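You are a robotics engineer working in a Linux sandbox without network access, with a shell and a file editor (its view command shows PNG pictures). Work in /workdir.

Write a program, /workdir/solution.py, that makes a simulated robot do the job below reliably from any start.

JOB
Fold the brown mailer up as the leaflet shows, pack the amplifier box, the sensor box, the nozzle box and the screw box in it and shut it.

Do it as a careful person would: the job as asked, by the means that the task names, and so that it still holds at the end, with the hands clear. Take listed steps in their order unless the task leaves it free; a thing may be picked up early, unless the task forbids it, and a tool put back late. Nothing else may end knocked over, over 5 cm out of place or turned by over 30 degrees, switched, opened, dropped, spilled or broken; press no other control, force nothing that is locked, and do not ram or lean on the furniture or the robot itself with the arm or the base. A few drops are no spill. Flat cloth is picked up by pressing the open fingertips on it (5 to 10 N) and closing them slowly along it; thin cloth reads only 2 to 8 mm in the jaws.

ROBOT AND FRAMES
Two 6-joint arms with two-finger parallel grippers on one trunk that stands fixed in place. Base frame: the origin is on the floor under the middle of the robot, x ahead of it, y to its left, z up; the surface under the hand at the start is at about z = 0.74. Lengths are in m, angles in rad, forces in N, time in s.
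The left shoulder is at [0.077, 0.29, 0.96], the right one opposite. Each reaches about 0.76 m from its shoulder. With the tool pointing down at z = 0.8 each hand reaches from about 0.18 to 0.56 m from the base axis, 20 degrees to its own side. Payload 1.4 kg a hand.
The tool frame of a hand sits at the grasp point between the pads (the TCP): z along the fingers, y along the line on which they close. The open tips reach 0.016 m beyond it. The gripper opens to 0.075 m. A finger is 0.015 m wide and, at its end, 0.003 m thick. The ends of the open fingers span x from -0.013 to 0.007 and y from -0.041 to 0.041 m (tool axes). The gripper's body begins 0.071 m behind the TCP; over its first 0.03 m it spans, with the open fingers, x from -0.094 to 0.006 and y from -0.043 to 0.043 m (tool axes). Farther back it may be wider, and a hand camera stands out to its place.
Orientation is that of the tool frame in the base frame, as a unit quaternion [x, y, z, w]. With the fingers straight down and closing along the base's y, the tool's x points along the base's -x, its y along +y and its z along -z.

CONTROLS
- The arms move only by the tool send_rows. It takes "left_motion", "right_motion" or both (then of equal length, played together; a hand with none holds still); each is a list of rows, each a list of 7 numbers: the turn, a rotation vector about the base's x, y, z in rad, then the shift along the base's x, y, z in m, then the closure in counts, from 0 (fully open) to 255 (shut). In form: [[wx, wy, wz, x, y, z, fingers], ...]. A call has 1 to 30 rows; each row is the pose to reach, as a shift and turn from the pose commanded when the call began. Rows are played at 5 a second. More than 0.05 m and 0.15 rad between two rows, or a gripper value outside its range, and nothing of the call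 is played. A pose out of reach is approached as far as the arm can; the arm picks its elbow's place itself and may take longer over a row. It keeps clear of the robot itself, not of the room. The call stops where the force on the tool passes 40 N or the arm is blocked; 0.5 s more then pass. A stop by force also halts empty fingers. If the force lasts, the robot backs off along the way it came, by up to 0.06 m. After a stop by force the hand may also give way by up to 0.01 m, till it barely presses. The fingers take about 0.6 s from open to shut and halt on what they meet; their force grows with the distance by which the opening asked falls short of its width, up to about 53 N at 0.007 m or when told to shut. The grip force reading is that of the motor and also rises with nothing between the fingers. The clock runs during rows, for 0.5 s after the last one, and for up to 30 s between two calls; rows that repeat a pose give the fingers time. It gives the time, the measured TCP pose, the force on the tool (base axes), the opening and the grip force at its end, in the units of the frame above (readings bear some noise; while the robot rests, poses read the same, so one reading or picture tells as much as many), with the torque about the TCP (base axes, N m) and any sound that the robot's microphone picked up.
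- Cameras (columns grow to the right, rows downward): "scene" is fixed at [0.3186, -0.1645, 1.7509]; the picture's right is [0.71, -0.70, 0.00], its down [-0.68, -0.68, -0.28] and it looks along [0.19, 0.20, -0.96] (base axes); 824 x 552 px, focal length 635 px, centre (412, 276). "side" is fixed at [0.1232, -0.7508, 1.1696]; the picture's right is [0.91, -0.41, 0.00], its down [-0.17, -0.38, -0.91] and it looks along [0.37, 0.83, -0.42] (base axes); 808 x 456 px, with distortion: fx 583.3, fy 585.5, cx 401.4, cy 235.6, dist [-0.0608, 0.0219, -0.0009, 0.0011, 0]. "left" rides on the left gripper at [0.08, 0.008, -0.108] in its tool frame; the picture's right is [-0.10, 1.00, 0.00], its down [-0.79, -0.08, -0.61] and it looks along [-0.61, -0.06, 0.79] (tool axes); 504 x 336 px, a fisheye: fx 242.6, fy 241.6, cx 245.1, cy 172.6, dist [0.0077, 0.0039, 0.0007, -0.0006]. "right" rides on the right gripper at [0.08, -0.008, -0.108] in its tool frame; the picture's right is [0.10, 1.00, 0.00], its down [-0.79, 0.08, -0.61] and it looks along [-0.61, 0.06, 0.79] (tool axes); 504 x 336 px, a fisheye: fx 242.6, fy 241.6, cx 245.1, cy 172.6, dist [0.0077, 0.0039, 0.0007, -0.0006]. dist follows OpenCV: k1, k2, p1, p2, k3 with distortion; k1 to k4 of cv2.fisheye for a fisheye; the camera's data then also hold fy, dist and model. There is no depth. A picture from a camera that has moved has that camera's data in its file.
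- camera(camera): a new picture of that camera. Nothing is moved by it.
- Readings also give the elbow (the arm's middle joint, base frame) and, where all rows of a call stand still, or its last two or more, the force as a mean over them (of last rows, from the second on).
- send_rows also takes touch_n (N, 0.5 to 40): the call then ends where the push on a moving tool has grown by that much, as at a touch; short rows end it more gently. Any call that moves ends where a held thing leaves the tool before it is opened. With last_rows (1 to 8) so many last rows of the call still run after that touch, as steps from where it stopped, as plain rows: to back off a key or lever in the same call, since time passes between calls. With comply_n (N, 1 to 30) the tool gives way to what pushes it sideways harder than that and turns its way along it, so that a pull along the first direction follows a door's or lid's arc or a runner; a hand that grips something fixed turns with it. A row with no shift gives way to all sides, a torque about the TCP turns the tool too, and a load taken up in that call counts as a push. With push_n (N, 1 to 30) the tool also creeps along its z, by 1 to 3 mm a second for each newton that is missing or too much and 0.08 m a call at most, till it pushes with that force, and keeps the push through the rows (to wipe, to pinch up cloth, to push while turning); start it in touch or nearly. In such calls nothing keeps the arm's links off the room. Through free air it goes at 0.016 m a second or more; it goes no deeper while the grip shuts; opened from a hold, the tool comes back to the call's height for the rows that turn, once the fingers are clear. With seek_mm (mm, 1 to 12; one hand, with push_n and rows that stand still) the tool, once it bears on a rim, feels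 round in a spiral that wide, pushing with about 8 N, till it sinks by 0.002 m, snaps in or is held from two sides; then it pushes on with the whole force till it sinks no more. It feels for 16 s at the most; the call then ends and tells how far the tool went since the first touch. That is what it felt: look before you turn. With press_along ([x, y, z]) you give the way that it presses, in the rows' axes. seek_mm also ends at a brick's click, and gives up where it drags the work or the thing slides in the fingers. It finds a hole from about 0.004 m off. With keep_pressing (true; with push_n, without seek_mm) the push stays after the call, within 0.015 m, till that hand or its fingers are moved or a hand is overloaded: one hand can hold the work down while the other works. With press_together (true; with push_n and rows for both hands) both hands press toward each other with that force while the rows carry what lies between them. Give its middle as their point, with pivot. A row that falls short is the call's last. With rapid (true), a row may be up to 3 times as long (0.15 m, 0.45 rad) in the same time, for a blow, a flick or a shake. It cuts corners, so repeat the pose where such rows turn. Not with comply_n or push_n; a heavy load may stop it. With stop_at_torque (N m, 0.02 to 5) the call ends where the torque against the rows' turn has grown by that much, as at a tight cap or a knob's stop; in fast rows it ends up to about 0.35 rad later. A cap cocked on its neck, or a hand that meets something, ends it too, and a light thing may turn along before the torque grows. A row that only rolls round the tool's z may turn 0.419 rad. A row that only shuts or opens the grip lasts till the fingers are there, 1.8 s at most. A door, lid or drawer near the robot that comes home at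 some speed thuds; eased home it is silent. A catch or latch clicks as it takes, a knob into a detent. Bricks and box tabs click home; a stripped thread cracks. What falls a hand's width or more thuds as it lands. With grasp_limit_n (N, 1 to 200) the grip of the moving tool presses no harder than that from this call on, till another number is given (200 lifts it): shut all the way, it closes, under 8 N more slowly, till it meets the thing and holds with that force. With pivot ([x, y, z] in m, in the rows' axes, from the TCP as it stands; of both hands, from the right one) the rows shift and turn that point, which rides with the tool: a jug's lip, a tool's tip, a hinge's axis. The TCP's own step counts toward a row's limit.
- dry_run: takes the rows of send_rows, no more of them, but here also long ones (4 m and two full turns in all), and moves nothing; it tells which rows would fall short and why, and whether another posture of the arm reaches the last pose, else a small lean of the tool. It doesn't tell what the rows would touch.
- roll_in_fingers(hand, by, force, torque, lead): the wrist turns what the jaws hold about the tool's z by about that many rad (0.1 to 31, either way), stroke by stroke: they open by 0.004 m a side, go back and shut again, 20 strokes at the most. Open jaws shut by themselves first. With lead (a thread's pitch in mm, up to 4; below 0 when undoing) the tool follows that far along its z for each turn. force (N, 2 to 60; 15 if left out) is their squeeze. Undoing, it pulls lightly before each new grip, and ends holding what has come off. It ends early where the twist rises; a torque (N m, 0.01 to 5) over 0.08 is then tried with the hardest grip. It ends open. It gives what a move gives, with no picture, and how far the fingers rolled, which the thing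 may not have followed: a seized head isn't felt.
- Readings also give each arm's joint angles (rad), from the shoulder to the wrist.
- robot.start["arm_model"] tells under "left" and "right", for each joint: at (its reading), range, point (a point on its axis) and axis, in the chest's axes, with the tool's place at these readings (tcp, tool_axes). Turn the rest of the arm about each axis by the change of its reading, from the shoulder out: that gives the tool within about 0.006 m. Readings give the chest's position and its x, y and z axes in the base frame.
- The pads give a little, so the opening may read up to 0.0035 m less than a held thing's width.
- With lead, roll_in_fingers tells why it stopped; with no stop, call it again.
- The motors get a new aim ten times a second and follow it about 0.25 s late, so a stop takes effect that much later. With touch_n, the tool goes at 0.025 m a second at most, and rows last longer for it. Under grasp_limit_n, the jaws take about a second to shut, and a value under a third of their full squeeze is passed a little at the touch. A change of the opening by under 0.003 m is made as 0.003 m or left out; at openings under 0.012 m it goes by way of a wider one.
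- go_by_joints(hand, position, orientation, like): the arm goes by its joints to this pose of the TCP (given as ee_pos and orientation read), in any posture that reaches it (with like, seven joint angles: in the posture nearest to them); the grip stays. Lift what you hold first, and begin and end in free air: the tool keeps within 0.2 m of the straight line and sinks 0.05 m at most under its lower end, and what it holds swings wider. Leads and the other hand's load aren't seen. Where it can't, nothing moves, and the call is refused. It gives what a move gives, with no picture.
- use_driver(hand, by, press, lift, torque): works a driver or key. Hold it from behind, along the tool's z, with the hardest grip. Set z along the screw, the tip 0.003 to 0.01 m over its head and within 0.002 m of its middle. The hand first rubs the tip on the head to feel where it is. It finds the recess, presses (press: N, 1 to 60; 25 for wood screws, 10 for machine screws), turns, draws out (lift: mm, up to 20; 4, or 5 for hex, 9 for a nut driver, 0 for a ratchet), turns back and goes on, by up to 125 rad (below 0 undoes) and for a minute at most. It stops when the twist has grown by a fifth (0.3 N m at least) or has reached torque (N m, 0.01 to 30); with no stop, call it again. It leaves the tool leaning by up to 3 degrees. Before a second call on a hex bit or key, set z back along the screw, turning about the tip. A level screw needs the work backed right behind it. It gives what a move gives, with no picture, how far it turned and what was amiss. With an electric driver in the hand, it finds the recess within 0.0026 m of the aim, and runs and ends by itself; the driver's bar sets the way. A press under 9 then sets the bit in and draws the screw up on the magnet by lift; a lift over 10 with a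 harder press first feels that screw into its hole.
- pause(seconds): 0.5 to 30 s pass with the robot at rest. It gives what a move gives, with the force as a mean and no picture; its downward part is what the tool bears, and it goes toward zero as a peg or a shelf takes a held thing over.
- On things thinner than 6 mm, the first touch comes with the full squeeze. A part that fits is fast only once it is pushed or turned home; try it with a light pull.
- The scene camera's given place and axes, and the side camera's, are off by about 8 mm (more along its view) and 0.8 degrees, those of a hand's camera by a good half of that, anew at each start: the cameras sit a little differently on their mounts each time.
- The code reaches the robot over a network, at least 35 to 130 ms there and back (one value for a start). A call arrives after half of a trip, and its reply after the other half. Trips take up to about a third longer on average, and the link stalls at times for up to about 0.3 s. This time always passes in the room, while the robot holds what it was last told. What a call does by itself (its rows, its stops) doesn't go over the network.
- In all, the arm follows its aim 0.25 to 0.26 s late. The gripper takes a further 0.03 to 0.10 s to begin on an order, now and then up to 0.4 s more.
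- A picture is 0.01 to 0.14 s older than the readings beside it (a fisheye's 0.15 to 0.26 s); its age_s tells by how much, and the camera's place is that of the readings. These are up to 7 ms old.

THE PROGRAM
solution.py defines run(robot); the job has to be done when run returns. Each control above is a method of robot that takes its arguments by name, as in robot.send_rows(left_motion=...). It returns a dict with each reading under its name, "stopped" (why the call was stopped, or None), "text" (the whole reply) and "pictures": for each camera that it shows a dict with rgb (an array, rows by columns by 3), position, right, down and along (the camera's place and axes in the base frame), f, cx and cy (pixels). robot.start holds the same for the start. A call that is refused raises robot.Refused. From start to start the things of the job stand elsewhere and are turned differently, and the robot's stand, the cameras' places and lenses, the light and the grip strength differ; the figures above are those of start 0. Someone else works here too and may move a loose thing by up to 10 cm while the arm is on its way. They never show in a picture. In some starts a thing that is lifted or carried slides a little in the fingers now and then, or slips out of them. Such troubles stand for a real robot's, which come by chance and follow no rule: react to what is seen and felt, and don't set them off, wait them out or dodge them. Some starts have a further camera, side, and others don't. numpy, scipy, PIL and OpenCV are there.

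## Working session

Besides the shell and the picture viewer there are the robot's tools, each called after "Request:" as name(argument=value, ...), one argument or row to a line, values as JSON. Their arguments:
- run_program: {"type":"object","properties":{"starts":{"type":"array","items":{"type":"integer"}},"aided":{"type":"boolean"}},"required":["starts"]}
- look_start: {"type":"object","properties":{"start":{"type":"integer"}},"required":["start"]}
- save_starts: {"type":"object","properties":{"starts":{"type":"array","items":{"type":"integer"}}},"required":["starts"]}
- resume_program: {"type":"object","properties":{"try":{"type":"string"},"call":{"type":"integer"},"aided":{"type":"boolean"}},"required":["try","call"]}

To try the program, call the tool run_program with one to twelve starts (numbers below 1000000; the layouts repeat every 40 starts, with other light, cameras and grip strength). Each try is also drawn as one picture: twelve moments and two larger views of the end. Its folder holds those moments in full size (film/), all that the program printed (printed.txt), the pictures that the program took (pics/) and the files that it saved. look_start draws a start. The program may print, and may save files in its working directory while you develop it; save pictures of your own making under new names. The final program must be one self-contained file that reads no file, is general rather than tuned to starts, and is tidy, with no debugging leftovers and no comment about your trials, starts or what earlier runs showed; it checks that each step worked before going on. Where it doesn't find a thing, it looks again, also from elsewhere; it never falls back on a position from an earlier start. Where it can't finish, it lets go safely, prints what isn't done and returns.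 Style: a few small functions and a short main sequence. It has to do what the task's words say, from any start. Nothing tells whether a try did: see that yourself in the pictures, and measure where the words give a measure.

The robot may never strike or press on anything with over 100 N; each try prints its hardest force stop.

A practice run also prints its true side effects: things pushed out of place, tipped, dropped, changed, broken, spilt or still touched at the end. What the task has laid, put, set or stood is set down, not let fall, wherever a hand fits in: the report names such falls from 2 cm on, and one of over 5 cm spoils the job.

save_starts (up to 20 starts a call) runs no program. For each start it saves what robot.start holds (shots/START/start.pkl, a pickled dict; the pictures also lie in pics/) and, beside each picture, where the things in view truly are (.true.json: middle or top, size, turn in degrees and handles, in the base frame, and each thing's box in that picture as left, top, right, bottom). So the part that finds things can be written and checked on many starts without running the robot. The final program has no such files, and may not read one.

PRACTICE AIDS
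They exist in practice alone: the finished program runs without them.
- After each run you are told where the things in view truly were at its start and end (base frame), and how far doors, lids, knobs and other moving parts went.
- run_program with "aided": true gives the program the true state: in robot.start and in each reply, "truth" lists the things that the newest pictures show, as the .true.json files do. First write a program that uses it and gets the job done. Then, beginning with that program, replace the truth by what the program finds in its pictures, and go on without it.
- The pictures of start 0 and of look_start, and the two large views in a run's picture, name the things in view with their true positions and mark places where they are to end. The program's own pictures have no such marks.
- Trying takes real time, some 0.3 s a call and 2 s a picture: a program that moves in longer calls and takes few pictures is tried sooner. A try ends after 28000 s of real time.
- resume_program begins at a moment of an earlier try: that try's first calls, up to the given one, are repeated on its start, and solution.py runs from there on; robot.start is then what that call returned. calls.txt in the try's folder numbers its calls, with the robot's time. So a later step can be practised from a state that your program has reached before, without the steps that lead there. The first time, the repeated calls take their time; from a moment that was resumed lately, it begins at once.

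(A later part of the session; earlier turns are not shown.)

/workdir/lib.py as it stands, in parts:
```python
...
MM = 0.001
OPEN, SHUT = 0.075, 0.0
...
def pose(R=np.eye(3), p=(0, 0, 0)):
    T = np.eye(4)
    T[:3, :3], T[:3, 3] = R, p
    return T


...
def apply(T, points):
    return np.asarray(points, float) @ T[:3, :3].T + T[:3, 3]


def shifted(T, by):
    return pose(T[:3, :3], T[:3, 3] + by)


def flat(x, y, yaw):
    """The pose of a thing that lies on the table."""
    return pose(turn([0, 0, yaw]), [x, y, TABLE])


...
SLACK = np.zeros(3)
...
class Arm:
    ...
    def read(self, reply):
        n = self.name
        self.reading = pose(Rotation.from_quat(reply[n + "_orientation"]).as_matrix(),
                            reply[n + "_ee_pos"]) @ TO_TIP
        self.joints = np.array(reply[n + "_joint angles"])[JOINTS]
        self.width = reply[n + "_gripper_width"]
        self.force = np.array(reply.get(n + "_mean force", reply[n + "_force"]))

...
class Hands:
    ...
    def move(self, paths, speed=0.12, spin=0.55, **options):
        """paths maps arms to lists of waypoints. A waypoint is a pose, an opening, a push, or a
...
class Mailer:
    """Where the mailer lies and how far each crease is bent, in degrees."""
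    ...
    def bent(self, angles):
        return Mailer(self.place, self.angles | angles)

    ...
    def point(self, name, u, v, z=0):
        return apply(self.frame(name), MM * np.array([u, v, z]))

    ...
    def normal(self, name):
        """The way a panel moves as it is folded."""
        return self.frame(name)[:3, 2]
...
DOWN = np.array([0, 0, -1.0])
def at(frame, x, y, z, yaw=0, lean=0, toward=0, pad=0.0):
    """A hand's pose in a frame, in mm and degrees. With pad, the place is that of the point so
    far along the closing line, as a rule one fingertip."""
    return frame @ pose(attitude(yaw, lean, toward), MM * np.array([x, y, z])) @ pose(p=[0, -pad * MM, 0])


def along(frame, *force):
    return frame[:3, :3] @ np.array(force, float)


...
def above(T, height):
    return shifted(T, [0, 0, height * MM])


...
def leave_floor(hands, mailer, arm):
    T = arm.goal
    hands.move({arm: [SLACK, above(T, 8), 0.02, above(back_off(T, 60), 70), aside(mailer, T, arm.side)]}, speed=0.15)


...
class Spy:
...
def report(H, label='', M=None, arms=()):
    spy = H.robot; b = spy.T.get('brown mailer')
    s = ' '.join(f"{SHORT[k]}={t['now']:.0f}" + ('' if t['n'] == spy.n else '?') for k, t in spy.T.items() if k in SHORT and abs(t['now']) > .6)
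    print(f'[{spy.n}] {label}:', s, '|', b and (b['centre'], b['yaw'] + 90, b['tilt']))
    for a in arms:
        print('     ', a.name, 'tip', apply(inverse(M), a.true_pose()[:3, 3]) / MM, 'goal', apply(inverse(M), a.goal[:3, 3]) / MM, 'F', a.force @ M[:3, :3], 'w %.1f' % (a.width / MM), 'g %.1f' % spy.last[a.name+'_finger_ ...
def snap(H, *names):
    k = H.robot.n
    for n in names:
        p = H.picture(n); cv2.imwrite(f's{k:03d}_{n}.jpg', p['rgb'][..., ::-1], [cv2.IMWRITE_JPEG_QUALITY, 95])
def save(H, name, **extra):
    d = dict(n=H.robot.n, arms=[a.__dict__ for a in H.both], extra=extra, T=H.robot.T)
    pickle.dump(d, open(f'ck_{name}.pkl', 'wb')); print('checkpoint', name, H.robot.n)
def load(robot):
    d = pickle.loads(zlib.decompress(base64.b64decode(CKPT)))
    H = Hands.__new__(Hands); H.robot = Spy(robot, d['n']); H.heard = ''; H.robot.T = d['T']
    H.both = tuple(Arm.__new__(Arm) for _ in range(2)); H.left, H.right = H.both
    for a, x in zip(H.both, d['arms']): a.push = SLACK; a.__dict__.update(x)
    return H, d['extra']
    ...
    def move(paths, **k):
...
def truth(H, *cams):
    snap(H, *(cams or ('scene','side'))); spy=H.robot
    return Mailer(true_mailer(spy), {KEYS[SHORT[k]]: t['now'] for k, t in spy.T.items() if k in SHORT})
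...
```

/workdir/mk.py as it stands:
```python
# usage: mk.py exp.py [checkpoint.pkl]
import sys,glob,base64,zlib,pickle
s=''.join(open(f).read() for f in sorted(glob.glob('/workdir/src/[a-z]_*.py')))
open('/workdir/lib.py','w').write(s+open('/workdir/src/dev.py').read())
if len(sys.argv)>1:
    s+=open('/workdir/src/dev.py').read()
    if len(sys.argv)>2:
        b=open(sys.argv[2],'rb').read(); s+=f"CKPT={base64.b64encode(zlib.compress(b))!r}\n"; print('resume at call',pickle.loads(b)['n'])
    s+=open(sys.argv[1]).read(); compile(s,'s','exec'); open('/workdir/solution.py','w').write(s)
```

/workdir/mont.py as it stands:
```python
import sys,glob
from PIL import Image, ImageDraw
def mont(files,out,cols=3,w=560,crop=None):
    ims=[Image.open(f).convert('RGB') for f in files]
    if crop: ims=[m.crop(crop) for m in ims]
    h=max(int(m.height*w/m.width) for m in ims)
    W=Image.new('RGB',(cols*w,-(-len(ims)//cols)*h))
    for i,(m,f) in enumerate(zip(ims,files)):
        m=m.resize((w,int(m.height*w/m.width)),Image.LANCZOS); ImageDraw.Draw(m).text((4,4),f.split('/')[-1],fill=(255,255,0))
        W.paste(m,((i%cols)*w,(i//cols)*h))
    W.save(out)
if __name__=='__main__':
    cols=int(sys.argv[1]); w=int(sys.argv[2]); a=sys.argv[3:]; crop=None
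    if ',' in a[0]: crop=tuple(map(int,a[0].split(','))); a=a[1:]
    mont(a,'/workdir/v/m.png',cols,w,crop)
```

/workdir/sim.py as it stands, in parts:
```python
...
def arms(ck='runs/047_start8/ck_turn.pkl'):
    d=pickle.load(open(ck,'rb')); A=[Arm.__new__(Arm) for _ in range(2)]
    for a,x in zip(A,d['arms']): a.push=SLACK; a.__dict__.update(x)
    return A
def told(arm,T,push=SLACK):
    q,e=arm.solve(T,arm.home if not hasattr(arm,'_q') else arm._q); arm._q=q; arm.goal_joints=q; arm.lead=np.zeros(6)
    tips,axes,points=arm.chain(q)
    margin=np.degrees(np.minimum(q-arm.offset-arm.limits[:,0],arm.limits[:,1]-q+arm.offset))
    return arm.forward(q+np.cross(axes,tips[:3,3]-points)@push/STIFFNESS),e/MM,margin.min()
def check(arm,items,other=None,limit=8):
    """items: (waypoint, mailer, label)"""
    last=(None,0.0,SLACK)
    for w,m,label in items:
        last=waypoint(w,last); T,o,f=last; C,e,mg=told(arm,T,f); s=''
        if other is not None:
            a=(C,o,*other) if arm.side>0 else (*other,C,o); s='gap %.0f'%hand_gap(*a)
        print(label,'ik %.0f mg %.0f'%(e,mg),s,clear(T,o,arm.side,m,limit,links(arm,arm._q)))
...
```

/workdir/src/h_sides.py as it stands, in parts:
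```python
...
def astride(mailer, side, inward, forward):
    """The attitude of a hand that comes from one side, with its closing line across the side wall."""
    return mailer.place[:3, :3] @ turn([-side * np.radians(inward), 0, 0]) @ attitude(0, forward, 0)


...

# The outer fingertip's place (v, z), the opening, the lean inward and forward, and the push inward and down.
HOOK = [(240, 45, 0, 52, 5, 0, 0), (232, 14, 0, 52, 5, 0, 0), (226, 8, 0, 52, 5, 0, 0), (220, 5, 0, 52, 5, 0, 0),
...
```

Request:
resume_program(
  try="067_start8",
  call=171,
  aided=true,
)

```text
start 8: the program ran to its end; ended at 481 s after 37 calls; force stops 1, the hardest at 40 N; side effects: parcel right inner is still touched; picture: runs/070_start8/film.png
truly, at the start (base frame, m): brown mailer middle [0.401, 0.007, 0.741], turned -88.0 degrees; amplifier box middle [0.462, 0.265, 0.749], turned 133.0 degrees; brown mailer inside top [0.405, 0.007, 0.743], turned -88.0 degrees; sensor box middle [0.324, 0.325, 0.749], turned 123.0 degrees; nozzle box middle [0.532, -0.334, 0.749], turned -128.0 degrees; screw box middle [0.513, -0.239, 0.749], turned -66.0 degrees; brown mailer left front ear middle [0.315, 0.118, 0.741], turned to -0.0 degrees (shut 90.0, open 0.0); brown mailer left wall top middle [0.396, 0.162, 0.741], turned to 0.0 degrees (shut 90.0, open 0.0); brown mailer left inner wall middle [0.395, 0.194, 0.741], turned to 0.0 degrees (shut 90.0, open 0.0); brown mailer left outer wall middle [0.397, 0.13, 0.741], turned to -0.0 degrees (shut 90.0, open 0.0); brown mailer front wall middle [0.318, 0.005, 0.741], turned to 0.0 degrees (shut 90.0, open 0.0); brown mailer left back ear middle [0.479, 0.123, 0.741], turned to 0.0 degrees (shut 90.0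, open 0.0); brown mailer back wall middle [0.484, 0.01, 0.741], turned to -0.0 degrees (shut 90.0, open 0.0); blue t-shirt middle [0.478, -0.602, 0.73], its own corners (two of the hem, then the upper outer ends) [[0.555, -0.418, 0.722], [0.627, -0.493, 0.722], [0.454, -0.602, 0.733], [0.508, -0.618, 0.729]], the middle of its top edge [0.684, -0.715, 0.732], 29% lying open; brown mailer right front ear middle [0.322, -0.109, 0.741], turned to -0.0 degrees (shut 90.0, open 0.0); brown mailer left lid wing middle [0.562, 0.115, 0.741], turned to 0.0 degrees (shut 90.0, open 0.0)
truly, at the end (base frame, m): brown mailer middle [0.417, 0.073, 0.741], turned -99.0 degrees; amplifier box middle [0.421, 0.394, 0.749], turned 179.0 degrees; brown mailer inside top [0.421, 0.073, 0.743], turned -99.0 degrees; sensor box middle [0.324, 0.325, 0.749], turned 123.0 degrees; nozzle box middle [0.532, -0.334, 0.749], turned -128.0 degrees; screw box middle [0.415, -0.33, 0.749], turned -1.0 degrees; brown mailer right wall top middle [0.398, -0.046, 0.797], turned to 7.3 degrees (shut 90.0, open 0.0); brown mailer right back ear middle [0.433, -0.021, 0.769], turned to 88.4 degrees (shut 90.0, open 0.0); brown mailer right front ear middle [0.374, -0.01, 0.769], turned to 91.9 degrees (shut 90.0, open 0.0); brown mailer right outer wall middle [0.401, -0.032, 0.768], turned to 63.5 degrees (shut 90.0, open 0.0); brown mailer back wall middle [0.47, 0.065, 0.771], turned to 91.0 degrees (shut 90.0, open 0.0); brown mailer right inner wall middle [0.398, -0.047, 0.828], turned to 18.0 degrees (shut 90.0, open 0.0); brown mailer front wall middle [0.364, 0.082, 0.77], turned to 91.3 degrees (shut 90.0, open 0.0); brown mailer right lid wing middle [0.473, -0.04, 0.849], turned to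 0.1 degrees (shut 90.0, open 0.0); brown mailer lid middle [0.489, 0.062, 0.848], turned to -22.9 degrees (shut 90.0, open 0.0); brown mailer left front ear middle [0.402, 0.167, 0.769], turned to 90.6 degrees (shut 90.0, open 0.0)
truly, parts that move: brown mailer left front ear turns from 90 (shut) to 0 (open) degrees: -0 at the start, -0 to 90.8 on the way, 90.6 at the end; brown mailer left wall top turns from 90 (shut) to 0 (open) degrees: 0 at the start, -0.2 to 0 on the way, -0.1 at the end; brown mailer left inner wall turns from 90 (shut) to 0 (open) degrees: 0 at the start, 0 to 0 on the way, 0 at the end; brown mailer left outer wall turns from 90 (shut) to 0 (open) degrees: -0 at the start, -0 to 0.3 on the way, 0.3 at the end; brown mailer front wall turns from 90 (shut) to 0 (open) degrees: 0 at the start, 0 to 92.5 on the way, 91.3 at the end; brown mailer left back ear turns from 90 (shut) to 0 (open) degrees: 0 at the start, 0 to 86.3 on the way, 86.1 at the end; brown mailer back wall turns from 90 (shut) to 0 (open) degrees: -0 at the start, -0 to 92.5 on the way, 91 at the end; brown mailer right front ear turns from 90 (shut) to 0 (open) degrees: -0 at the start, -0 to 111.4 on the way, 91.9 at the end
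lid=-23 Rbe=88? flap=-1? | ([0.407, -0.007, 0.741], -2.0, 0)
[183] lift: Lfe=91 F=92 Lbe=86 B=92 Rfe=92 Ri=26 Rt=12 Ro=39 lid=-23? Rbe=88? flap=-1? | ([0.407, -0.007, 0.741], -2.0, 0)
      left tip [-6.  28.6  0.3] goal [-1.6 28.   4. ] F [-0.1  5.4 19.4] w 39.7 g 0.0 rot 0.7
      right tip [ -13.  -126.6   84.9] goal [  -8.  -154.7   88.8] F [ 0.7 -3.  -4.1] w 45.1 g 1.0 rot 5.8
[186] let go: Lfe=91 F=92 Lbe=86 B=92 Rfe=92? Ri=15 Rt=5 Ro=14 lid=-23 Rbe=88? flap=-1? | ([0.407, -0.007, 0.741], -2.0, 0)
checkpoint lifted 186
[190] hooked: Lfe=91 F=92 Lbe=86 B=92 Rfe=93 Ri=16 Rt=6 Ro=90 lid=-23? Rbe=93 flap=-1? | ([0.407, -0.007, 0.741], -2.0, 0)
      right tip [ -1.4 -92.9  44.2] goal [  0. -95.  40.] F [ 3.4 -7.  -1.1] w 0.0 g 38.4 rot 1.3
checkpoint up 190
[193] tuck1: Lfe=91 F=92 Lbe=86 B=92 Rfe=109 Ri=16 Rt=6 Ro=91 lid=-23? Rbe=109 flap=-1? | ([0.409, -0.004, 0.742], -2.0, 0)
      right tip [  -1.9 -104.3   32.5] goal [  0.  -80.4  63.3] F [  5.4 -15.8 -10.4] w 53.3 g 0.1 rot 8.5
[196] tuck3: Lfe=91 F=92 Lbe=86 B=92 Rfe=111 Ri=16 Rt=6 Ro=91 lid=-23? Rbe=111 flap=-1? | ([0.409, -0.002, 0.741], -2.0, 0)
      right tip [  -0.4 -105.8   43.1] goal [  0.  -75.1  51.5] F [ -4.1 -18.4  10.4] w 44.5 g 0.0 rot 6.2
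  STOP 197 send_rows stopped in row 4 (right hand): the force on the tool passed its limit at 40 N (the readings are from after the stop); the commanded pose is now the measured one
  TXT 197 ['stopped in row 4 (right hand): the force on the tool passed its limit at 40 N (the readings are from after the stop); the commanded pose is now the measured one']
[199] tuck5: Lfe=91 F=92 Lbe=86 B=92 Rfe=92 Ri=16 Rt=6 Ro=67 lid=-23 Rbe=89 flap=-1? | ([0.414, 0.028, 0.741], -6.0, 0)
      right tip [  -0.7 -111.2   37.6] goal [  -0.7 -111.2   37.6] F [ 1.5  0.6 -2.5] w 34.9 g 0.0 rot 0.0
[202] tuck6: Lfe=91 F=91 Lbe=86? B=91 Rfe=92 Ri=19 Rt=8 Ro=68 lid=-23 Rbe=88 flap=-1? | ([0.416, 0.061, 0.742], -9.0, 0)
      right tip [ -7.  -65.6  23.5] goal [  0. -84.  23.] F [-3.3 -3.9  1.9] w 21.8 g 0.0 rot 4.6
[205] tuck7: Lfe=91 F=91 Lbe=86? B=91 Rfe=92 Ri=18 Rt=7 Ro=62 lid=-23 Rbe=88 flap=-1? | ([0.416, 0.066, 0.742], -9.0, 0)
      right tip [ -8.  -77.3  19.5] goal [  0.  -91.   20.2] F [-3.6 -2.2 -0.1] w 7.6 g 0.1 rot 3.8
checkpoint pinched 205
[208] open: Lfe=91 F=91 Lbe=86? B=91 Rfe=92 Ri=18 Rt=7 Ro=64 lid=-23 Rbe=88 flap=-1? | ([0.417, 0.073, 0.741], -9.0, 0)
      right tip [ -1.6 -83.4  21.7] goal [  0.  -91.   20.2] F [-2.  -0.7 -0.8] w 39.7 g 0.1 rot 1.8
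```

```bash
cd /workdir && head -8 runs/070_start8/printed.txt | cut -c1-200; python3 mont.py 3 500 runs/070_start8/s{173,181,184,188,191,194}_right.jpg
```

```text
[176] lift: Lfe=91 F=92 Lbe=86 B=92 Rfe=92 Rt=3 lid=-23? Rbe=88 flap=-1? | ([0.407, -0.007, 0.741], -2.0, 0)
      left tip [-7.  28.8 -0.1] goal [-1.6 28.   4. ] F [-1.2  5.4 19. ] w 39.7 g 0.0 rot 0.8
      right tip [ -10.  -128.2   77.9] goal [  -8.  -165.5   76.3] F [-3.  -1.5 -2.7] w 44.9 g 0.0 rot 7.6
[179] let go: Lfe=91 F=92 Lbe=86 B=92 Rfe=92? Ri=14 Rt=3 lid=-23 Rbe=88? flap=-1? | ([0.407, -0.007, 0.741], -2.0, 0)
[183] lift: Lfe=91 F=92 Lbe=86 B=92 Rfe=92 Ri=26 Rt=12 Ro=39 lid=-23? Rbe=88? flap=-1? | ([0.407, -0.007, 0.741], -2.0, 0)
      left tip [-6.  28.6  0.3] goal [-1.6 28.   4. ] F [-0.1  5.4 19.4] w 39.7 g 0.0 rot 0.7
      right tip [ -13.  -126.6   84.9] goal [  -8.  -154.7   88.8] F [ 0.7 -3.  -4.1] w 45.1 g 1.0 rot 5.8
[186] let go: Lfe=91 F=92 Lbe=86 B=92 Rfe=92? Ri=15 Rt=5 Ro=14 lid=-23 Rbe=88? flap=-1? | ([0.407, -0.007, 0.741], -2.0, 0)Traceback (most recent call last):
  File "/workdir/mont.py", line 15, in <module>
    mont(a,'/workdir/v/m.png',cols,w,crop)
    ~~~~^^^^^^^^^^^^^^^^^^^^^^^^^^^^^^^^^^
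  File "/workdir/mont.py", line 4, in mont
    ims=[Image.open(f).convert('RGB') for f in files]
         ~~~~~~~~~~^^^
    fp = builtins.open(filename, "rb")
FileNotFoundError: [Errno 2] No such file or directory: 'runs/070_start8/s173_right.jpg'
```

```bash
cd /workdir && ls runs/070_start8/*_right.jpg | tr '\n' ' '; python3 mont.py 3 500 $(ls runs/070_start8/*_right.jpg | head -7 | tail -6)
```

```text
runs/070_start8/s174_right.jpg runs/070_start8/s177_right.jpg runs/070_start8/s181_right.jpg runs/070_start8/s184_right.jpg runs/070_start8/s188_right.jpg runs/070_start8/s191_right.jpg runs/070_start8/s194_right.jpg runs/070_start8/s197_right.jpg runs/070_start8/s200_right.jpg runs/070_start8/s203_right.jpg runs/070_start8/s206_right.jpg 
```

View /workdir/v/m.png

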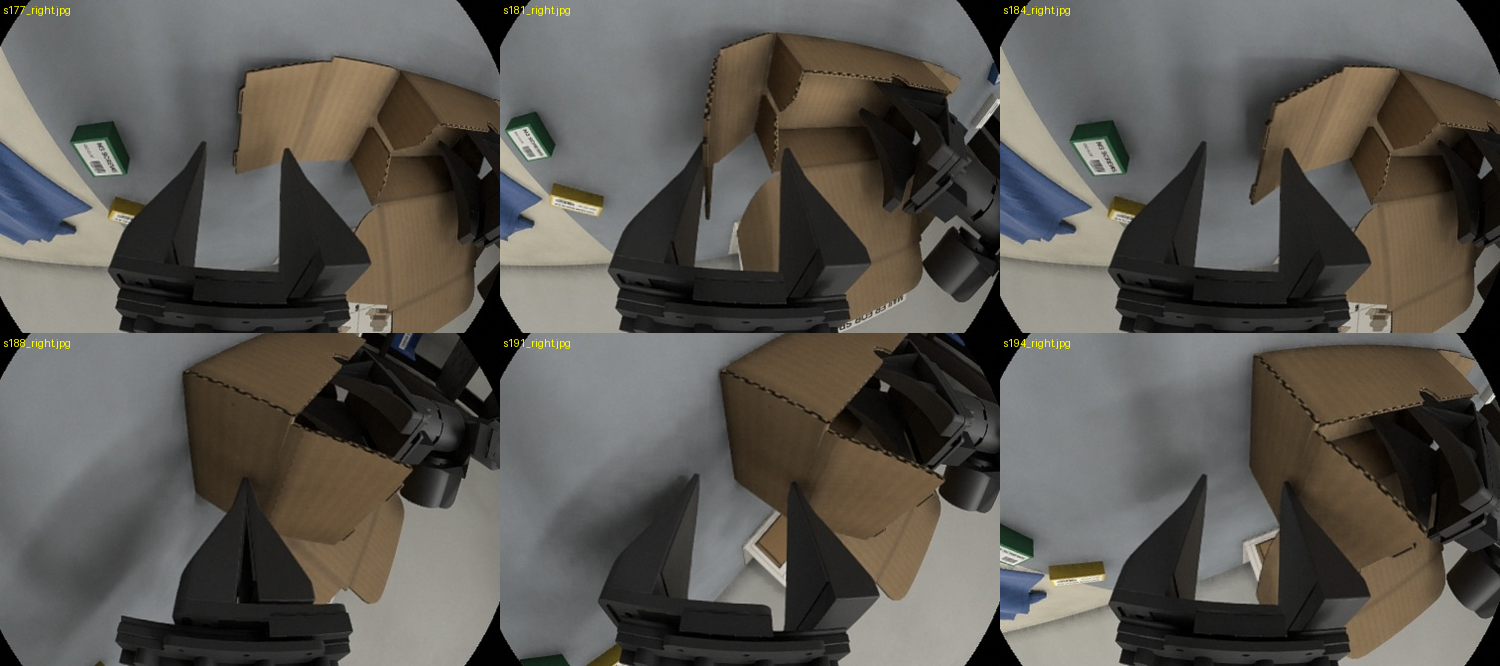

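```bash
cd /workdir
python3 - <<'E'
s=open('src/h_sides.py').read()
a=s.index('# The outer fingertip')
s=s[:a]+'''# The three creases' angles, how far from the last one the upper fingertip pushes, the opening,
# the hand's lean inward and forward, and the push.
HOOK = [(2, 0, 0, 66, 0, 52, 5, 0), (2, 0, 0, 40, 0, 54, 5, 0), (6, 0, 0, 22, 0, 56, 8, 0), (20, 3, 6, 22, 0, 58, 10, 2),
        (40, 5, 10, 22, 10, 58, 14, 2.5), (65, 5, 10, 22, 35, 58, 18, 3), (88, 8, 10, 22, 45, 58, 22, 4)]
TUCK = [(90, 25, 12, 22, 45, 56, 24, 7), (90, 50, 12, 22, 45, 48, 26, 7.5), (90, 75, 12, 22, 45, 35, 26, 8), (90, 95, 15, 22, 45, 22, 26, 8.5),
        (90, 92, 45, 26, 36, 8, 26, 7), (90, 90, 70, 28, 20, 2, 26, 4), (90, 90, 90, 30, 6, 0, 26, 0)]


def side_path(mailer, side, rows):
    path, inner = [], ("inner", side)
    for *angles, reach, opening, lean, forward, force in rows:
        shape = mailer.bent(dict(zip((("outer", side), ("top", side), inner), angles)))
        R = astride(mailer, side, lean, forward)
        tip = shape.point(inner, 0, side * (158 + reach))
        path.append((pose(R, tip + R[:, 1] * side * opening * MM / 2), opening * MM, force * shape.normal(inner)))
    return path
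'''
open('src/h_sides.py','w').write(s)
E
python3 mk.py
cat > t.py <<'E'
from sim import *
L,R=arms('runs/067_start8/ck_raised.pkl')
m=Mailer(flat(.406,0,0),{'front':91,'back':91,'lid':-22}|{(e,s):88 for e in ('front ear','back ear') for s in (1,-1)})
C=told(L,at(m.place,0,24,4,-90,40,-90),17*DOWN+[0,-4,0])[0]
check(R,[(w,m.bent({('outer',-1):r[0],('top',-1):r[1],('inner',-1):r[2]}),str(r[:3])) for w,r in zip(side_path(m,-1,HOOK+TUCK),HOOK+TUCK)],(C,.04))
E
python3 t.py
cat > exp.py <<'E'
def run(robot):
    H,X=load(robot); L,R=H.both; cam=X['cam']; m=Mailer(X['M']); W=m.place
    P=side_path(m,-1,HOOK); first=shifted(P[0][0],along(W,0,-.012,0))
    H.move({R:[(above(first,40),SHUT),above(first,12)]},speed=.2); H.move({R:P},speed=.07); snap(H,'scene','right'); report(H,'hooked',W,[R])
    save(H,'up',M=m.place,cam=cam)
    P=side_path(m,-1,TUCK)
    for i,j in ((0,2),(2,4),(4,5),(5,6),(6,7)):
        H.move({R:P[i:j]},speed=.06); snap(H,'scene','right'); report(H,'tuck%d'%j,W,[R])
    save(H,'pinched',M=m.place,cam=cam)
    H.move({R:[SLACK,.04]}); snap(H,'scene','right'); report(H,'open',W,[R])
E
python3 mk.py exp.py runs/070_start8/ck_lifted.pkl
```

```text
(2, 0, 0) ik 0 mg 35 gap 175 {'Ri': '5f+0', 'table': '3f-0'}
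(2, 0, 0) ik 0 mg 33 gap 153 {'Ri': '-2f-0', 'table': '2f-0'}
(6, 0, 0) ik 0 mg 31 gap 140 {'Ri': '-2f-0', 'table': '7f-0'}
(20, 3, 6) ik 0 mg 29 gap 129 {'Ri': '-3f+0'}
(40, 5, 10) ik 0 mg 30 gap 121 {'Ri': '-1f+0'}
(65, 5, 10) ik 0 mg 34 gap 89 {'Ri': '-1f+0'}
(88, 8, 10) ik 0 mg 39 gap 60 {'Ri': '-0f+0'}
(90, 25, 12) ik 0 mg 38 gap 56 {'Rfe': '6f-0', 'Ro': '5f-0', 'Ri': '0f+0'}
(90, 50, 12) ik 0 mg 38 gap 65 {'Rfe': '3f-0', 'Rbe': '6f-0', 'Ro': '2f-0', 'Ri': '0f+0'}
(90, 75, 12) ik 0 mg 43 gap 65 {'Rfe': '5f-0', 'Rbe': '6f-0', 'Ro': '4f-0', 'Ri': '0f+0'}
(90, 95, 15) ik 0 mg 48 gap 48 {'Ri': '1f+0'}
(90, 92, 45) ik 0 mg 57 gap 32 {'Ro': '8f-0', 'Ri': '-1f+0'}
(90, 90, 70) ik 0 mg 61 gap 24 {'Rfe': '2f-0', 'Rbe': '2f-0', 'Ro': '1f-0', 'Rt': '2f-0', 'Ri': '0f+0'}
(90, 90, 90) ik 0 mg 61 gap 19 {'Rfe': '-2f-0', 'Rbe': '-2f-0', 'Ro': '-4f-0', 'Rt': '-4f-1', 'Ri': '-0f+0'}
resume at call 186
```

Request:
resume_program(
  try="070_start8",
  call=186,
  aided=true,
)

```text
start 8: the program ran to its end; ended at 479 s after 22 calls; force stops 0; side effects: parcel is still touched; parcel right inner is still touched; picture: runs/071_start8/film.png
truly, at the start (base frame, m): brown mailer middle [0.401, 0.007, 0.741], turned -88.0 degrees; amplifier box middle [0.462, 0.265, 0.749], turned 133.0 degrees; brown mailer inside top [0.405, 0.007, 0.743], turned -88.0 degrees; sensor box middle [0.324, 0.325, 0.749], turned 123.0 degrees; nozzle box middle [0.532, -0.334, 0.749], turned -128.0 degrees; screw box middle [0.513, -0.239, 0.749], turned -66.0 degrees; brown mailer left front ear middle [0.315, 0.118, 0.741], turned to -0.0 degrees (shut 90.0, open 0.0); brown mailer left wall top middle [0.396, 0.162, 0.741], turned to 0.0 degrees (shut 90.0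, open 0.0); brown mailer left inner wall middle [0.395, 0.194, 0.741], turned to 0.0 degrees (shut 90.0, open 0.0); brown mailer left outer wall middle [0.397, 0.13, 0.741], turned to -0.0 degrees (shut 90.0, open 0.0); brown mailer front wall middle [0.318, 0.005, 0.741], turned to 0.0 degrees (shut 90.0, open 0.0); brown mailer left back ear middle [0.479, 0.123, 0.741], turned to 0.0 degrees (shut 90.0, open 0.0); brown mailer back wall middle [0.484, 0.01, 0.741], turned to -0.0 degrees (shut 90.0, open 0.0); blue t-shirt middle [0.478, -0.602, 0.73], its own corners (two of the hem, then the upper outer ends) [[0.555, -0.418, 0.722], [0.627, -0.493, 0.722], [0.454, -0.602, 0.733], [0.508, -0.618, 0.729]], the middle of its top edge [0.684, -0.715, 0.732], 29% lying open; brown mailer right front ear middle [0.322, -0.109, 0.741], turned to -0.0 degrees (shut 90.0, open 0.0); brown mailer left lid wing middle [0.562, 0.115, 0.741], turned to 0.0 degrees (shut 90.0, open 0.0)
truly, at the end (base frame, m): brown mailer middle [0.407, -0.012, 0.741], turned -92.0 degrees; amplifier box middle [0.421, 0.394, 0.749], turned 179.0 degrees; brown mailer inside top [0.411, -0.012, 0.743], turned -92.0 degrees; sensor box middle [0.324, 0.325, 0.749], turned 123.0 degrees; nozzle box middle [0.532, -0.334, 0.749], turned -128.0 degrees; screw box middle [0.415, -0.33, 0.749], turned -1.0 degrees; brown mailer right inner wall middle [0.404, -0.086, 0.781], turned to 84.7 degrees (shut 90.0, open 0.0); brown mailer right wall top middle [0.404, -0.106, 0.801], turned to 60.1 degrees (shut 90.0, open 0.0); brown mailer right outer wall middle [0.404, -0.107, 0.771], turned to 86.5 degrees (shut 90.0, open 0.0); brown mailer right front ear middle [0.374, -0.101, 0.769], turned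 to 89.3 degrees (shut 90.0, open 0.0); brown mailer right back ear middle [0.433, -0.104, 0.769], turned to 89.3 degrees (shut 90.0, open 0.0); brown mailer left front ear middle [0.381, 0.078, 0.769], turned to 90.7 degrees (shut 90.0, open 0.0); brown mailer left back ear middle [0.441, 0.078, 0.769], turned to 86.2 degrees (shut 90.0, open 0.0); brown mailer back wall middle [0.461, -0.014, 0.771], turned to 91.3 degrees (shut 90.0, open 0.0); brown mailer front wall middle [0.354, -0.01, 0.77], turned to 91.2 degrees (shut 90.0, open 0.0); brown mailer left outer wall middle [0.412, 0.11, 0.742], turned to 0.5 degrees (shut 90.0, open 0.0)
truly, parts that move: brown mailer left front ear turns from 90 (shut) to 0 (open) degrees: -0 at the start, -0 to 90.8 on the way, 90.7 at the end; brown mailer left wall top turns from 90 (shut) to 0 (open) degrees: 0 at the start, -0.2 to 0 on the way, -0.1 at the end; brown mailer left inner wall turns from 90 (shut) to 0 (open) degrees: 0 at the start, 0 to 0 on the way, 0 at the end; brown mailer left outer wall turns from 90 (shut) to 0 (open) degrees: -0 at the start, -0 to 0.5 on the way, 0.5 at the end; brown mailer front wall turns from 90 (shut) to 0 (open) degrees: 0 at the start, 0 to 92.5 on the way, 91.2 at the end; brown mailer left back ear turns from 90 (shut) to 0 (open) degrees: 0 at the start, 0 to 86.3 on the way, 86.2 at the end; brown mailer back wall turns from 90 (shut) to 0 (open) degrees: -0 at the start, -0 to 92.5 on the way, 91.3 at the end; brown mailer right front ear turns from 90 (shut) to 0 (open) degrees: -0 at the start, -0 to 92 on the way, 89.3 at the end
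[190] hooked: Lfe=91 F=92 Lbe=86 B=92 Rfe=92 Ri=22 Rt=10 Ro=86 lid=-23? Rbe=89 flap=-1? | ([0.408, -0.007, 0.741], -2.0, 0)
      right tip [ -5.4 -96.5  70.3] goal [   0.  -101.8   68.7] F [ 3.7 -2.6 -0.8] w 44.5 g 0.2 rot 1.8
checkpoint up 190
[193] tuck2: Lfe=91 F=92 Lbe=86 B=92 Rfe=92 Ri=39 Rt=37 Ro=90 lid=-23? Rbe=90 flap=-1? | ([0.408, -0.008, 0.741], -2.0, 0)
      right tip [ -9.2 -81.6  52.9] goal [ -0.  -84.4  58.9] F [ 0.4 -0.4 -0.3] w 44.9 g 1.0 rot 1.9
[196] tuck4: Lfe=91 F=91 Lbe=86 B=91 Rfe=89 Ri=72 Rt=72 Ro=87 lid=-23? Rbe=89 flap=-1? | ([0.407, -0.008, 0.741], -2.0, 0)
      right tip [ -9.6 -96.4  33.5] goal [  0.  -86.2  44.5] F [-2.8 -1.2  4.2] w 44.9 g 1.8 rot 3.0
[199] tuck5: Lfe=91 F=91 Lbe=86 B=91 Rfe=89 Ri=85 Rt=82 Ro=89 lid=-23? Rbe=89 flap=-1? | ([0.407, -0.008, 0.741], -2.0, 0)
      right tip [ -10.6 -100.2   26.4] goal [  0.  -85.5  38.9] F [-3.2 -0.8  4. ] w 36.7 g 2.3 rot 3.6
[202] tuck6: Lfe=91 F=91 Lbe=86 B=91 Rfe=89 Ri=88 Rt=80 Ro=89 lid=-23? Rbe=89 flap=-1? | ([0.407, -0.011, 0.741], -2.0, 0)
      right tip [ -7.2 -93.1  27.7] goal [  0.  -85.4  33.5] F [-3.6 -3.1 -0.8] w 19.9 g 1.5 rot 1.9
[205] tuck7: Lfe=91 F=91 Lbe=86 B=91 Rfe=90 Ri=112 Rt=68 Ro=90 lid=-23? Rbe=90 flap=-1? | ([0.407, -0.012, 0.741], -2.0, 0)
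      right tip [ -8.6 -92.3  27.7] goal [  0.  -87.9  29.7] F [-8.1 -7.3  4.1] w 8.6 g 33.0 rot 1.9
checkpoint pinched 205
[208] open: Lfe=91 F=91 Lbe=86 B=91 Rfe=89 Ri=85 Rt=60 Ro=86 lid=-23? Rbe=89 flap=-1? | ([0.407, -0.012, 0.741], -2.0, 0)
      right tip [ -2.3 -87.2  31.1] goal [  0.  -87.9  29.7] F [-4.4 -3.3  2.1] w 39.9 g 0.4 rot 0.7
```

```bash
cd /workdir && cat > exp.py <<'E'
def run(robot):
    H,X=load(robot); L,R=H.both; cam=X['cam']; m=Mailer(truth(H,'scene').place); W=m.place; s=-1
    H.move({R:[(SLACK,.022)]})
    leave_floor(H,m,L); snap(H,'scene','right'); report(H,'left',W,[R])
    def hand(z,o,lean,down=0):
        Rm=astride(m,s,lean,26); tip=apply(W,MM*np.array([0,s*85,z]))
        return pose(Rm,tip+Rm[:,1]*s*o*MM/2),o*MM,down*DOWN
    for a in ((16,24,-10),(16,18,-10),(15,14,-10),(12,13,-10,6),(10,10,-10,10)):
        H.move({R:[hand(*a)]*2},speed=.05); snap(H,'scene','right','left'); report(H,str(a),W,[R])
    H.move({R:[SLACK,.04]}); snap(H,'scene','right','left'); report(H,'open',W,[R])
E
python3 mk.py exp.py runs/071_start8/ck_pinched.pkl
```

```text
resume at call 205
```

Request:
resume_program(
  try="071_start8",
  call=205,
  aided=true,
)

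```text
start 8: the program ran to its end; ended at 497 s after 29 calls; force stops 0; side effects: parcel right inner is still touched; picture: runs/072_start8/film.png
truly, at the start (base frame, m): brown mailer middle [0.401, 0.007, 0.741], turned -88.0 degrees; amplifier box middle [0.462, 0.265, 0.749], turned 133.0 degrees; brown mailer inside top [0.405, 0.007, 0.743], turned -88.0 degrees; sensor box middle [0.324, 0.325, 0.749], turned 123.0 degrees; nozzle box middle [0.532, -0.334, 0.749], turned -128.0 degrees; screw box middle [0.513, -0.239, 0.749], turned -66.0 degrees; brown mailer left front ear middle [0.315, 0.118, 0.741], turned to -0.0 degrees (shut 90.0, open 0.0); brown mailer left wall top middle [0.396, 0.162, 0.741], turned to 0.0 degrees (shut 90.0, open 0.0); brown mailer left inner wall middle [0.395, 0.194, 0.741], turned to 0.0 degrees (shut 90.0, open 0.0); brown mailer left outer wall middle [0.397, 0.13, 0.741], turned to -0.0 degrees (shut 90.0, open 0.0); brown mailer front wall middle [0.318, 0.005, 0.741], turned to 0.0 degrees (shut 90.0, open 0.0); brown mailer left back ear middle [0.479, 0.123, 0.741], turned to 0.0 degrees (shut 90.0, open 0.0); brown mailer back wall middle [0.484, 0.01, 0.741], turned to -0.0 degrees (shut 90.0, open 0.0); blue t-shirt middle [0.478, -0.602, 0.73], its own corners (two of the hem, then the upper outer ends) [[0.555, -0.418, 0.722], [0.627, -0.493, 0.722], [0.454, -0.602, 0.733], [0.508, -0.618, 0.729]], the middle of its top edge [0.684, -0.715, 0.732], 29% lying open; brown mailer right front ear middle [0.322, -0.109, 0.741], turned to -0.0 degrees (shut 90.0, open 0.0); brown mailer left lid wing middle [0.562, 0.115, 0.741], turned to 0.0 degrees (shut 90.0, open 0.0)
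truly, at the end (base frame, m): brown mailer middle [0.421, -0.015, 0.741], turned -91.0 degrees; amplifier box middle [0.421, 0.394, 0.749], turned 179.0 degrees; brown mailer inside top [0.425, -0.015, 0.743], turned -91.0 degrees; sensor box middle [0.324, 0.325, 0.749], turned 123.0 degrees; nozzle box middle [0.532, -0.334, 0.749], turned -128.0 degrees; screw box middle [0.415, -0.33, 0.749], turned -1.0 degrees; brown mailer right inner wall middle [0.42, -0.091, 0.778], turned to 93.4 degrees (shut 90.0, open 0.0); brown mailer right outer wall middle [0.42, -0.109, 0.771], turned to 87.7 degrees (shut 90.0, open 0.0); brown mailer right front ear middle [0.39, -0.104, 0.769], turned to 89.4 degrees (shut 90.0, open 0.0); brown mailer right wall top middle [0.42, -0.107, 0.801], turned to 60.2 degrees (shut 90.0, open 0.0); brown mailer right back ear middle [0.45, -0.105, 0.769], turned to 89.4 degrees (shut 90.0, open 0.0); brown mailer front wall middle [0.368, -0.014, 0.77], turned to 91.2 degrees (shut 90.0, open 0.0); brown mailer back wall middle [0.475, -0.016, 0.771], turned to 90.7 degrees (shut 90.0, open 0.0); brown mailer right lid wing middle [0.493, -0.119, 0.849], turned to 0.1 degrees (shut 90.0, open 0.0); brown mailer lid middle [0.494, -0.016, 0.848], turned to -22.7 degrees (shut 90.0, open 0.0); brown mailer left front ear middle [0.393, 0.076, 0.769], turned to 90.5 degrees (shut 90.0, open 0.0)
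truly, parts that move: brown mailer left front ear turns from 90 (shut) to 0 (open) degrees: -0 at the start, -0 to 90.8 on the way, 90.5 at the end; brown mailer left wall top turns from 90 (shut) to 0 (open) degrees: 0 at the start, -0.1 to 0 on the way, -0.1 at the end; brown mailer left inner wall turns from 90 (shut) to 0 (open) degrees: 0 at the start, 0 to 0 on the way, 0 at the end; brown mailer left outer wall turns from 90 (shut) to 0 (open) degrees: -0 at the start, -0 to 0.5 on the way, 0.5 at the end; brown mailer front wall turns from 90 (shut) to 0 (open) degrees: 0 at the start, 0 to 92.5 on the way, 91.2 at the end; brown mailer left back ear turns from 90 (shut) to 0 (open) degrees: 0 at the start, 0 to 86.3 on the way, 86.2 at the end; brown mailer back wall turns from 90 (shut) to 0 (open) degrees: -0 at the start, -0 to 92.5 on the way, 90.7 at the end; brown mailer right front ear turns from 90 (shut) to 0 (open) degrees: -0 at the start, -0 to 92 on the way, 89.4 at the end
[210] left: Lfe=91? F=91 Lbe=86? B=91 Rfe=89 Ri=95 Rt=65 Ro=88 lid=-23 Rbe=89 flap=-1? | ([0.406, -0.016, 0.742], -1.0, 0)
      right tip [ -8.2 -87.7  28.4] goal [ -0.2 -82.9  29.7] F [-0.6 -0.2  0.1] w 21.8 g 1.1 rot 1.9
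[214] (16, 24, -10): Lfe=91? F=91 Lbe=86? B=91 Rfe=90 Ri=99 Rt=70 Ro=90 lid=-23 Rbe=90 flap=-1? | ([0.413, -0.019, 0.741], 0.0, 0)
      right tip [  2.3 -92.9  20.3] goal [  0.  -96.8  18.1] F [-2.9 -3.8  1.1] w 23.1 g 0.7 rot 0.7
[218] (16, 18, -10): Lfe=91? F=91 Lbe=86? B=91 Rfe=90 Ri=107 Rt=69 Ro=90 lid=-23 Rbe=90 flap=-1? | ([0.417, -0.016, 0.741], -2.0, 0)
      right tip [  3.9 -91.7  20. ] goal [  0.  -93.9  17.6] F [-1.  -0.7  0.6] w 18.1 g 1.2 rot 0.9
[222] (15, 14, -10): Lfe=91? F=91 Lbe=86? B=91 Rfe=90 Ri=114 Rt=63 Ro=90 lid=-23 Rbe=90 flap=-1? | ([0.423, -0.005, 0.743], -2.0, 1)
      right tip [  8.1 -79.7  23.4] goal [  0.  -91.9  16.2] F [1.6 0.3 1.9] w 14.5 g 1.6 rot 3.2
[226] (12, 13, -10, 6): Lfe=91? F=91 Lbe=86? B=91 Rfe=90 Ri=114 Rt=66 Ro=90 lid=-23 Rbe=90 flap=-1? | ([0.422, -0.005, 0.741], -2.0, 0)
      right tip [  7.1 -82.4  19.1] goal [  0.  -91.4  13.1] F [-1.2 -3.   9.9] w 12.4 g 9.5 rot 2.5
[230] (10, 10, -10, 10): Lfe=91? F=91 Lbe=86? B=91 Rfe=90 Ri=114 Rt=66 Ro=90 lid=-23 Rbe=90 flap=-1? | ([0.422, -0.005, 0.741], -2.0, 0)
      right tip [  6.2 -81.5  18.2] goal [  0.  -89.9  10.9] F [-3.  -4.3 15.1] w 12.2 g 17.5 rot 2.5
[234] open: Lfe=90 F=91 Lbe=86? B=91 Rfe=89 Ri=93 Rt=60 Ro=88 lid=-23 Rbe=89 flap=-1? | ([0.421, -0.015, 0.741], -1.0, 0)
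      right tip [  7.5 -81.   18.9] goal [  0.  -89.9  10.9] F [-1.3 -1.7  3.8] w 40.3 g 0.5 rot 2.5
```

```bash
cd /workdir && ls runs/072_start8/*.jpg | tr '\n' ' '; python3 mont.py 2 760 runs/072_start8/s223_right.jpg runs/072_start8/s231_right.jpg; grep -n "click\|sound\|heard" -i runs/072_start8/printed.txt runs/072_start8/calls.txt | head
```

```text
runs/072_start8/s205_scene.jpg runs/072_start8/s208_right.jpg runs/072_start8/s208_scene.jpg runs/072_start8/s211_left.jpg runs/072_start8/s211_right.jpg runs/072_start8/s211_scene.jpg runs/072_start8/s215_left.jpg runs/072_start8/s215_right.jpg runs/072_start8/s215_scene.jpg runs/072_start8/s219_left.jpg runs/072_start8/s219_right.jpg runs/072_start8/s219_scene.jpg runs/072_start8/s223_left.jpg runs/072_start8/s223_right.jpg runs/072_start8/s223_scene.jpg runs/072_start8/s227_left.jpg runs/072_start8/s227_right.jpg runs/072_start8/s227_scene.jpg runs/072_start8/s231_left.jpg runs/072_start8/s231_right.jpg runs/072_start8/s231_scene.jpg 
```

View /workdir/v/m.png

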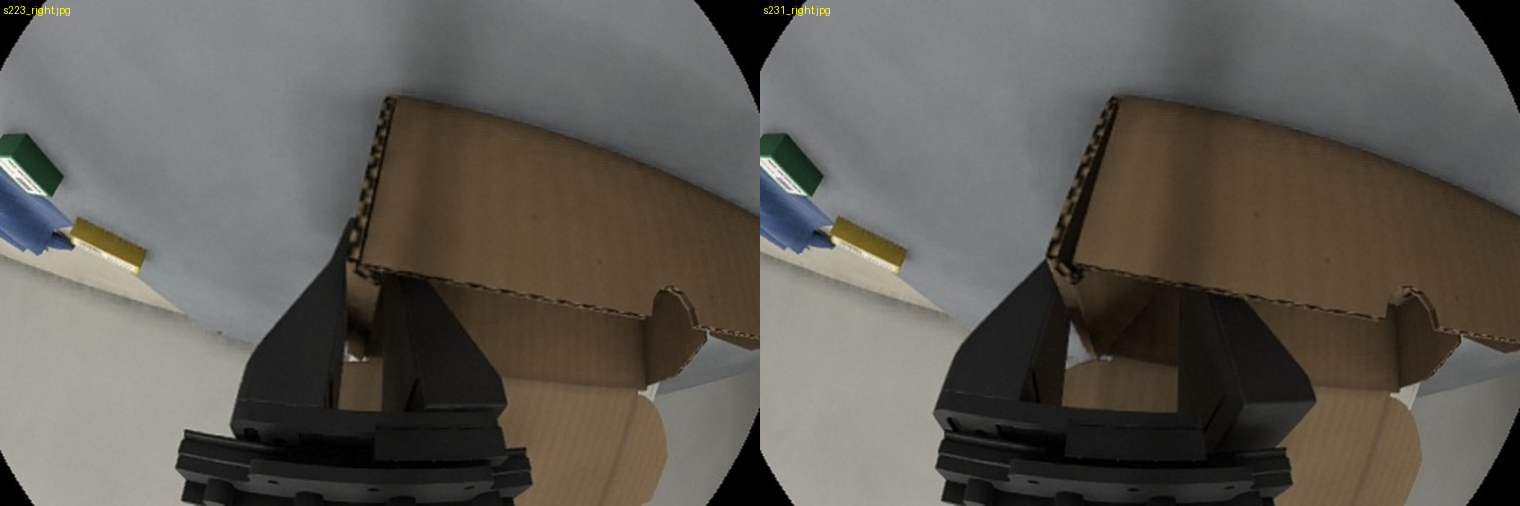

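```bash
cd /workdir
cat > t.py <<'E'
from sim import *
L,R=arms('runs/067_start8/ck_raised.pkl')
m=Mailer(flat(.406,0,0),{'front':91,'back':91,'lid':-22}|{(e,s):88 for e in ('front ear','back ear') for s in (1,-1)}|{('outer',-1):90,('top',-1):66,('inner',-1):114})
C=told(L,at(m.place,0,24,4,-90,40,-90),17*DOWN+[0,-4,0])[0]
P=[(pose(astride(m,-1,0,f),apply(m.place,MM*np.array([u,-90,z]))),.012,d*DOWN) for u,z,f,d in ((15,25,35,0),(35,22,50,0),(40,13,50,0),(40,10,50,20),(40,14,55,20))]
check(R,[(w,m,'') for w in P],(C,.04),limit=14)
E
python3 t.py
cat > exp.py <<'E'
def run(robot):
    H,X=load(robot); L,R=H.both; cam=X['cam']; m=Mailer(truth(H,'scene').place); W=m.place; s=-1
    hand=lambda u,z,f,o,d=0:(pose(astride(m,s,0,f),apply(W,MM*np.array([u,s*90,z]))),o*MM,d*DOWN)
    H.move({R:[(SLACK,.018),hand(15,30,35,18),hand(38,26,50,18),hand(38,24,50,12)]},speed=.05); snap(H,'scene','right','side'); report(H,'over',W,[R])
    for a in ((38,12,50,12),(38,11,50,12,10),(38,10,50,12,18),(38,10,50,12,25)):
        H.move({R:[hand(*a)]*2},speed=.02); snap(H,'scene','right'); report(H,str(a),W,[R])
    H.move({R:[SLACK,above(R.goal,10),.04]}); snap(H,'scene','right'); report(H,'open',W,[R])
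E
python3 mk.py exp.py runs/071_start8/ck_pinched.pkl
```

```text
 ik 0 mg 55 gap 20 {'floor': '13f+0', 'Rfe': '3f-0', 'Rbe': '3f-0', 'Ro': '1f-0', 'Rt': '1f-0', 'Ri': '1f+0'}
 ik 0 mg 45 gap 19 {'floor': '11f+0', 'B': '13f+0', 'Rfe': '4f-1', 'Rbe': '3f-1', 'Ro': '1f-0', 'Rt': '1f-0', 'Ri': '1f+0'}
 ik 0 mg 46 gap 20 {'floor': '5f-0', 'B': '8f+0', 'Rfe': '3f-1', 'Rbe': '3f-1', 'Ro': '1f-0', 'Rt': '0body', 'Ri': '0body', 'table': '9f+0'}
 ik 0 mg 46 gap 48 {'floor': '2f-0', 'B': '8f+0', 'Rfe': '3f-1', 'Rbe': '3f-1', 'Ro': '0body', 'Rt': '-2body', 'Ri': '-2body', 'table': '6f+0'}
 ik 0 mg 42 gap 53 {'floor': '5f-0', 'F': '9body', 'B': '8f+0', 'Rfe': '2body', 'Rbe': '3f-1', 'Ro': '-2body', 'Rt': '-3body', 'Ri': '-3body', 'table': '0cam'}
resume at call 205
```

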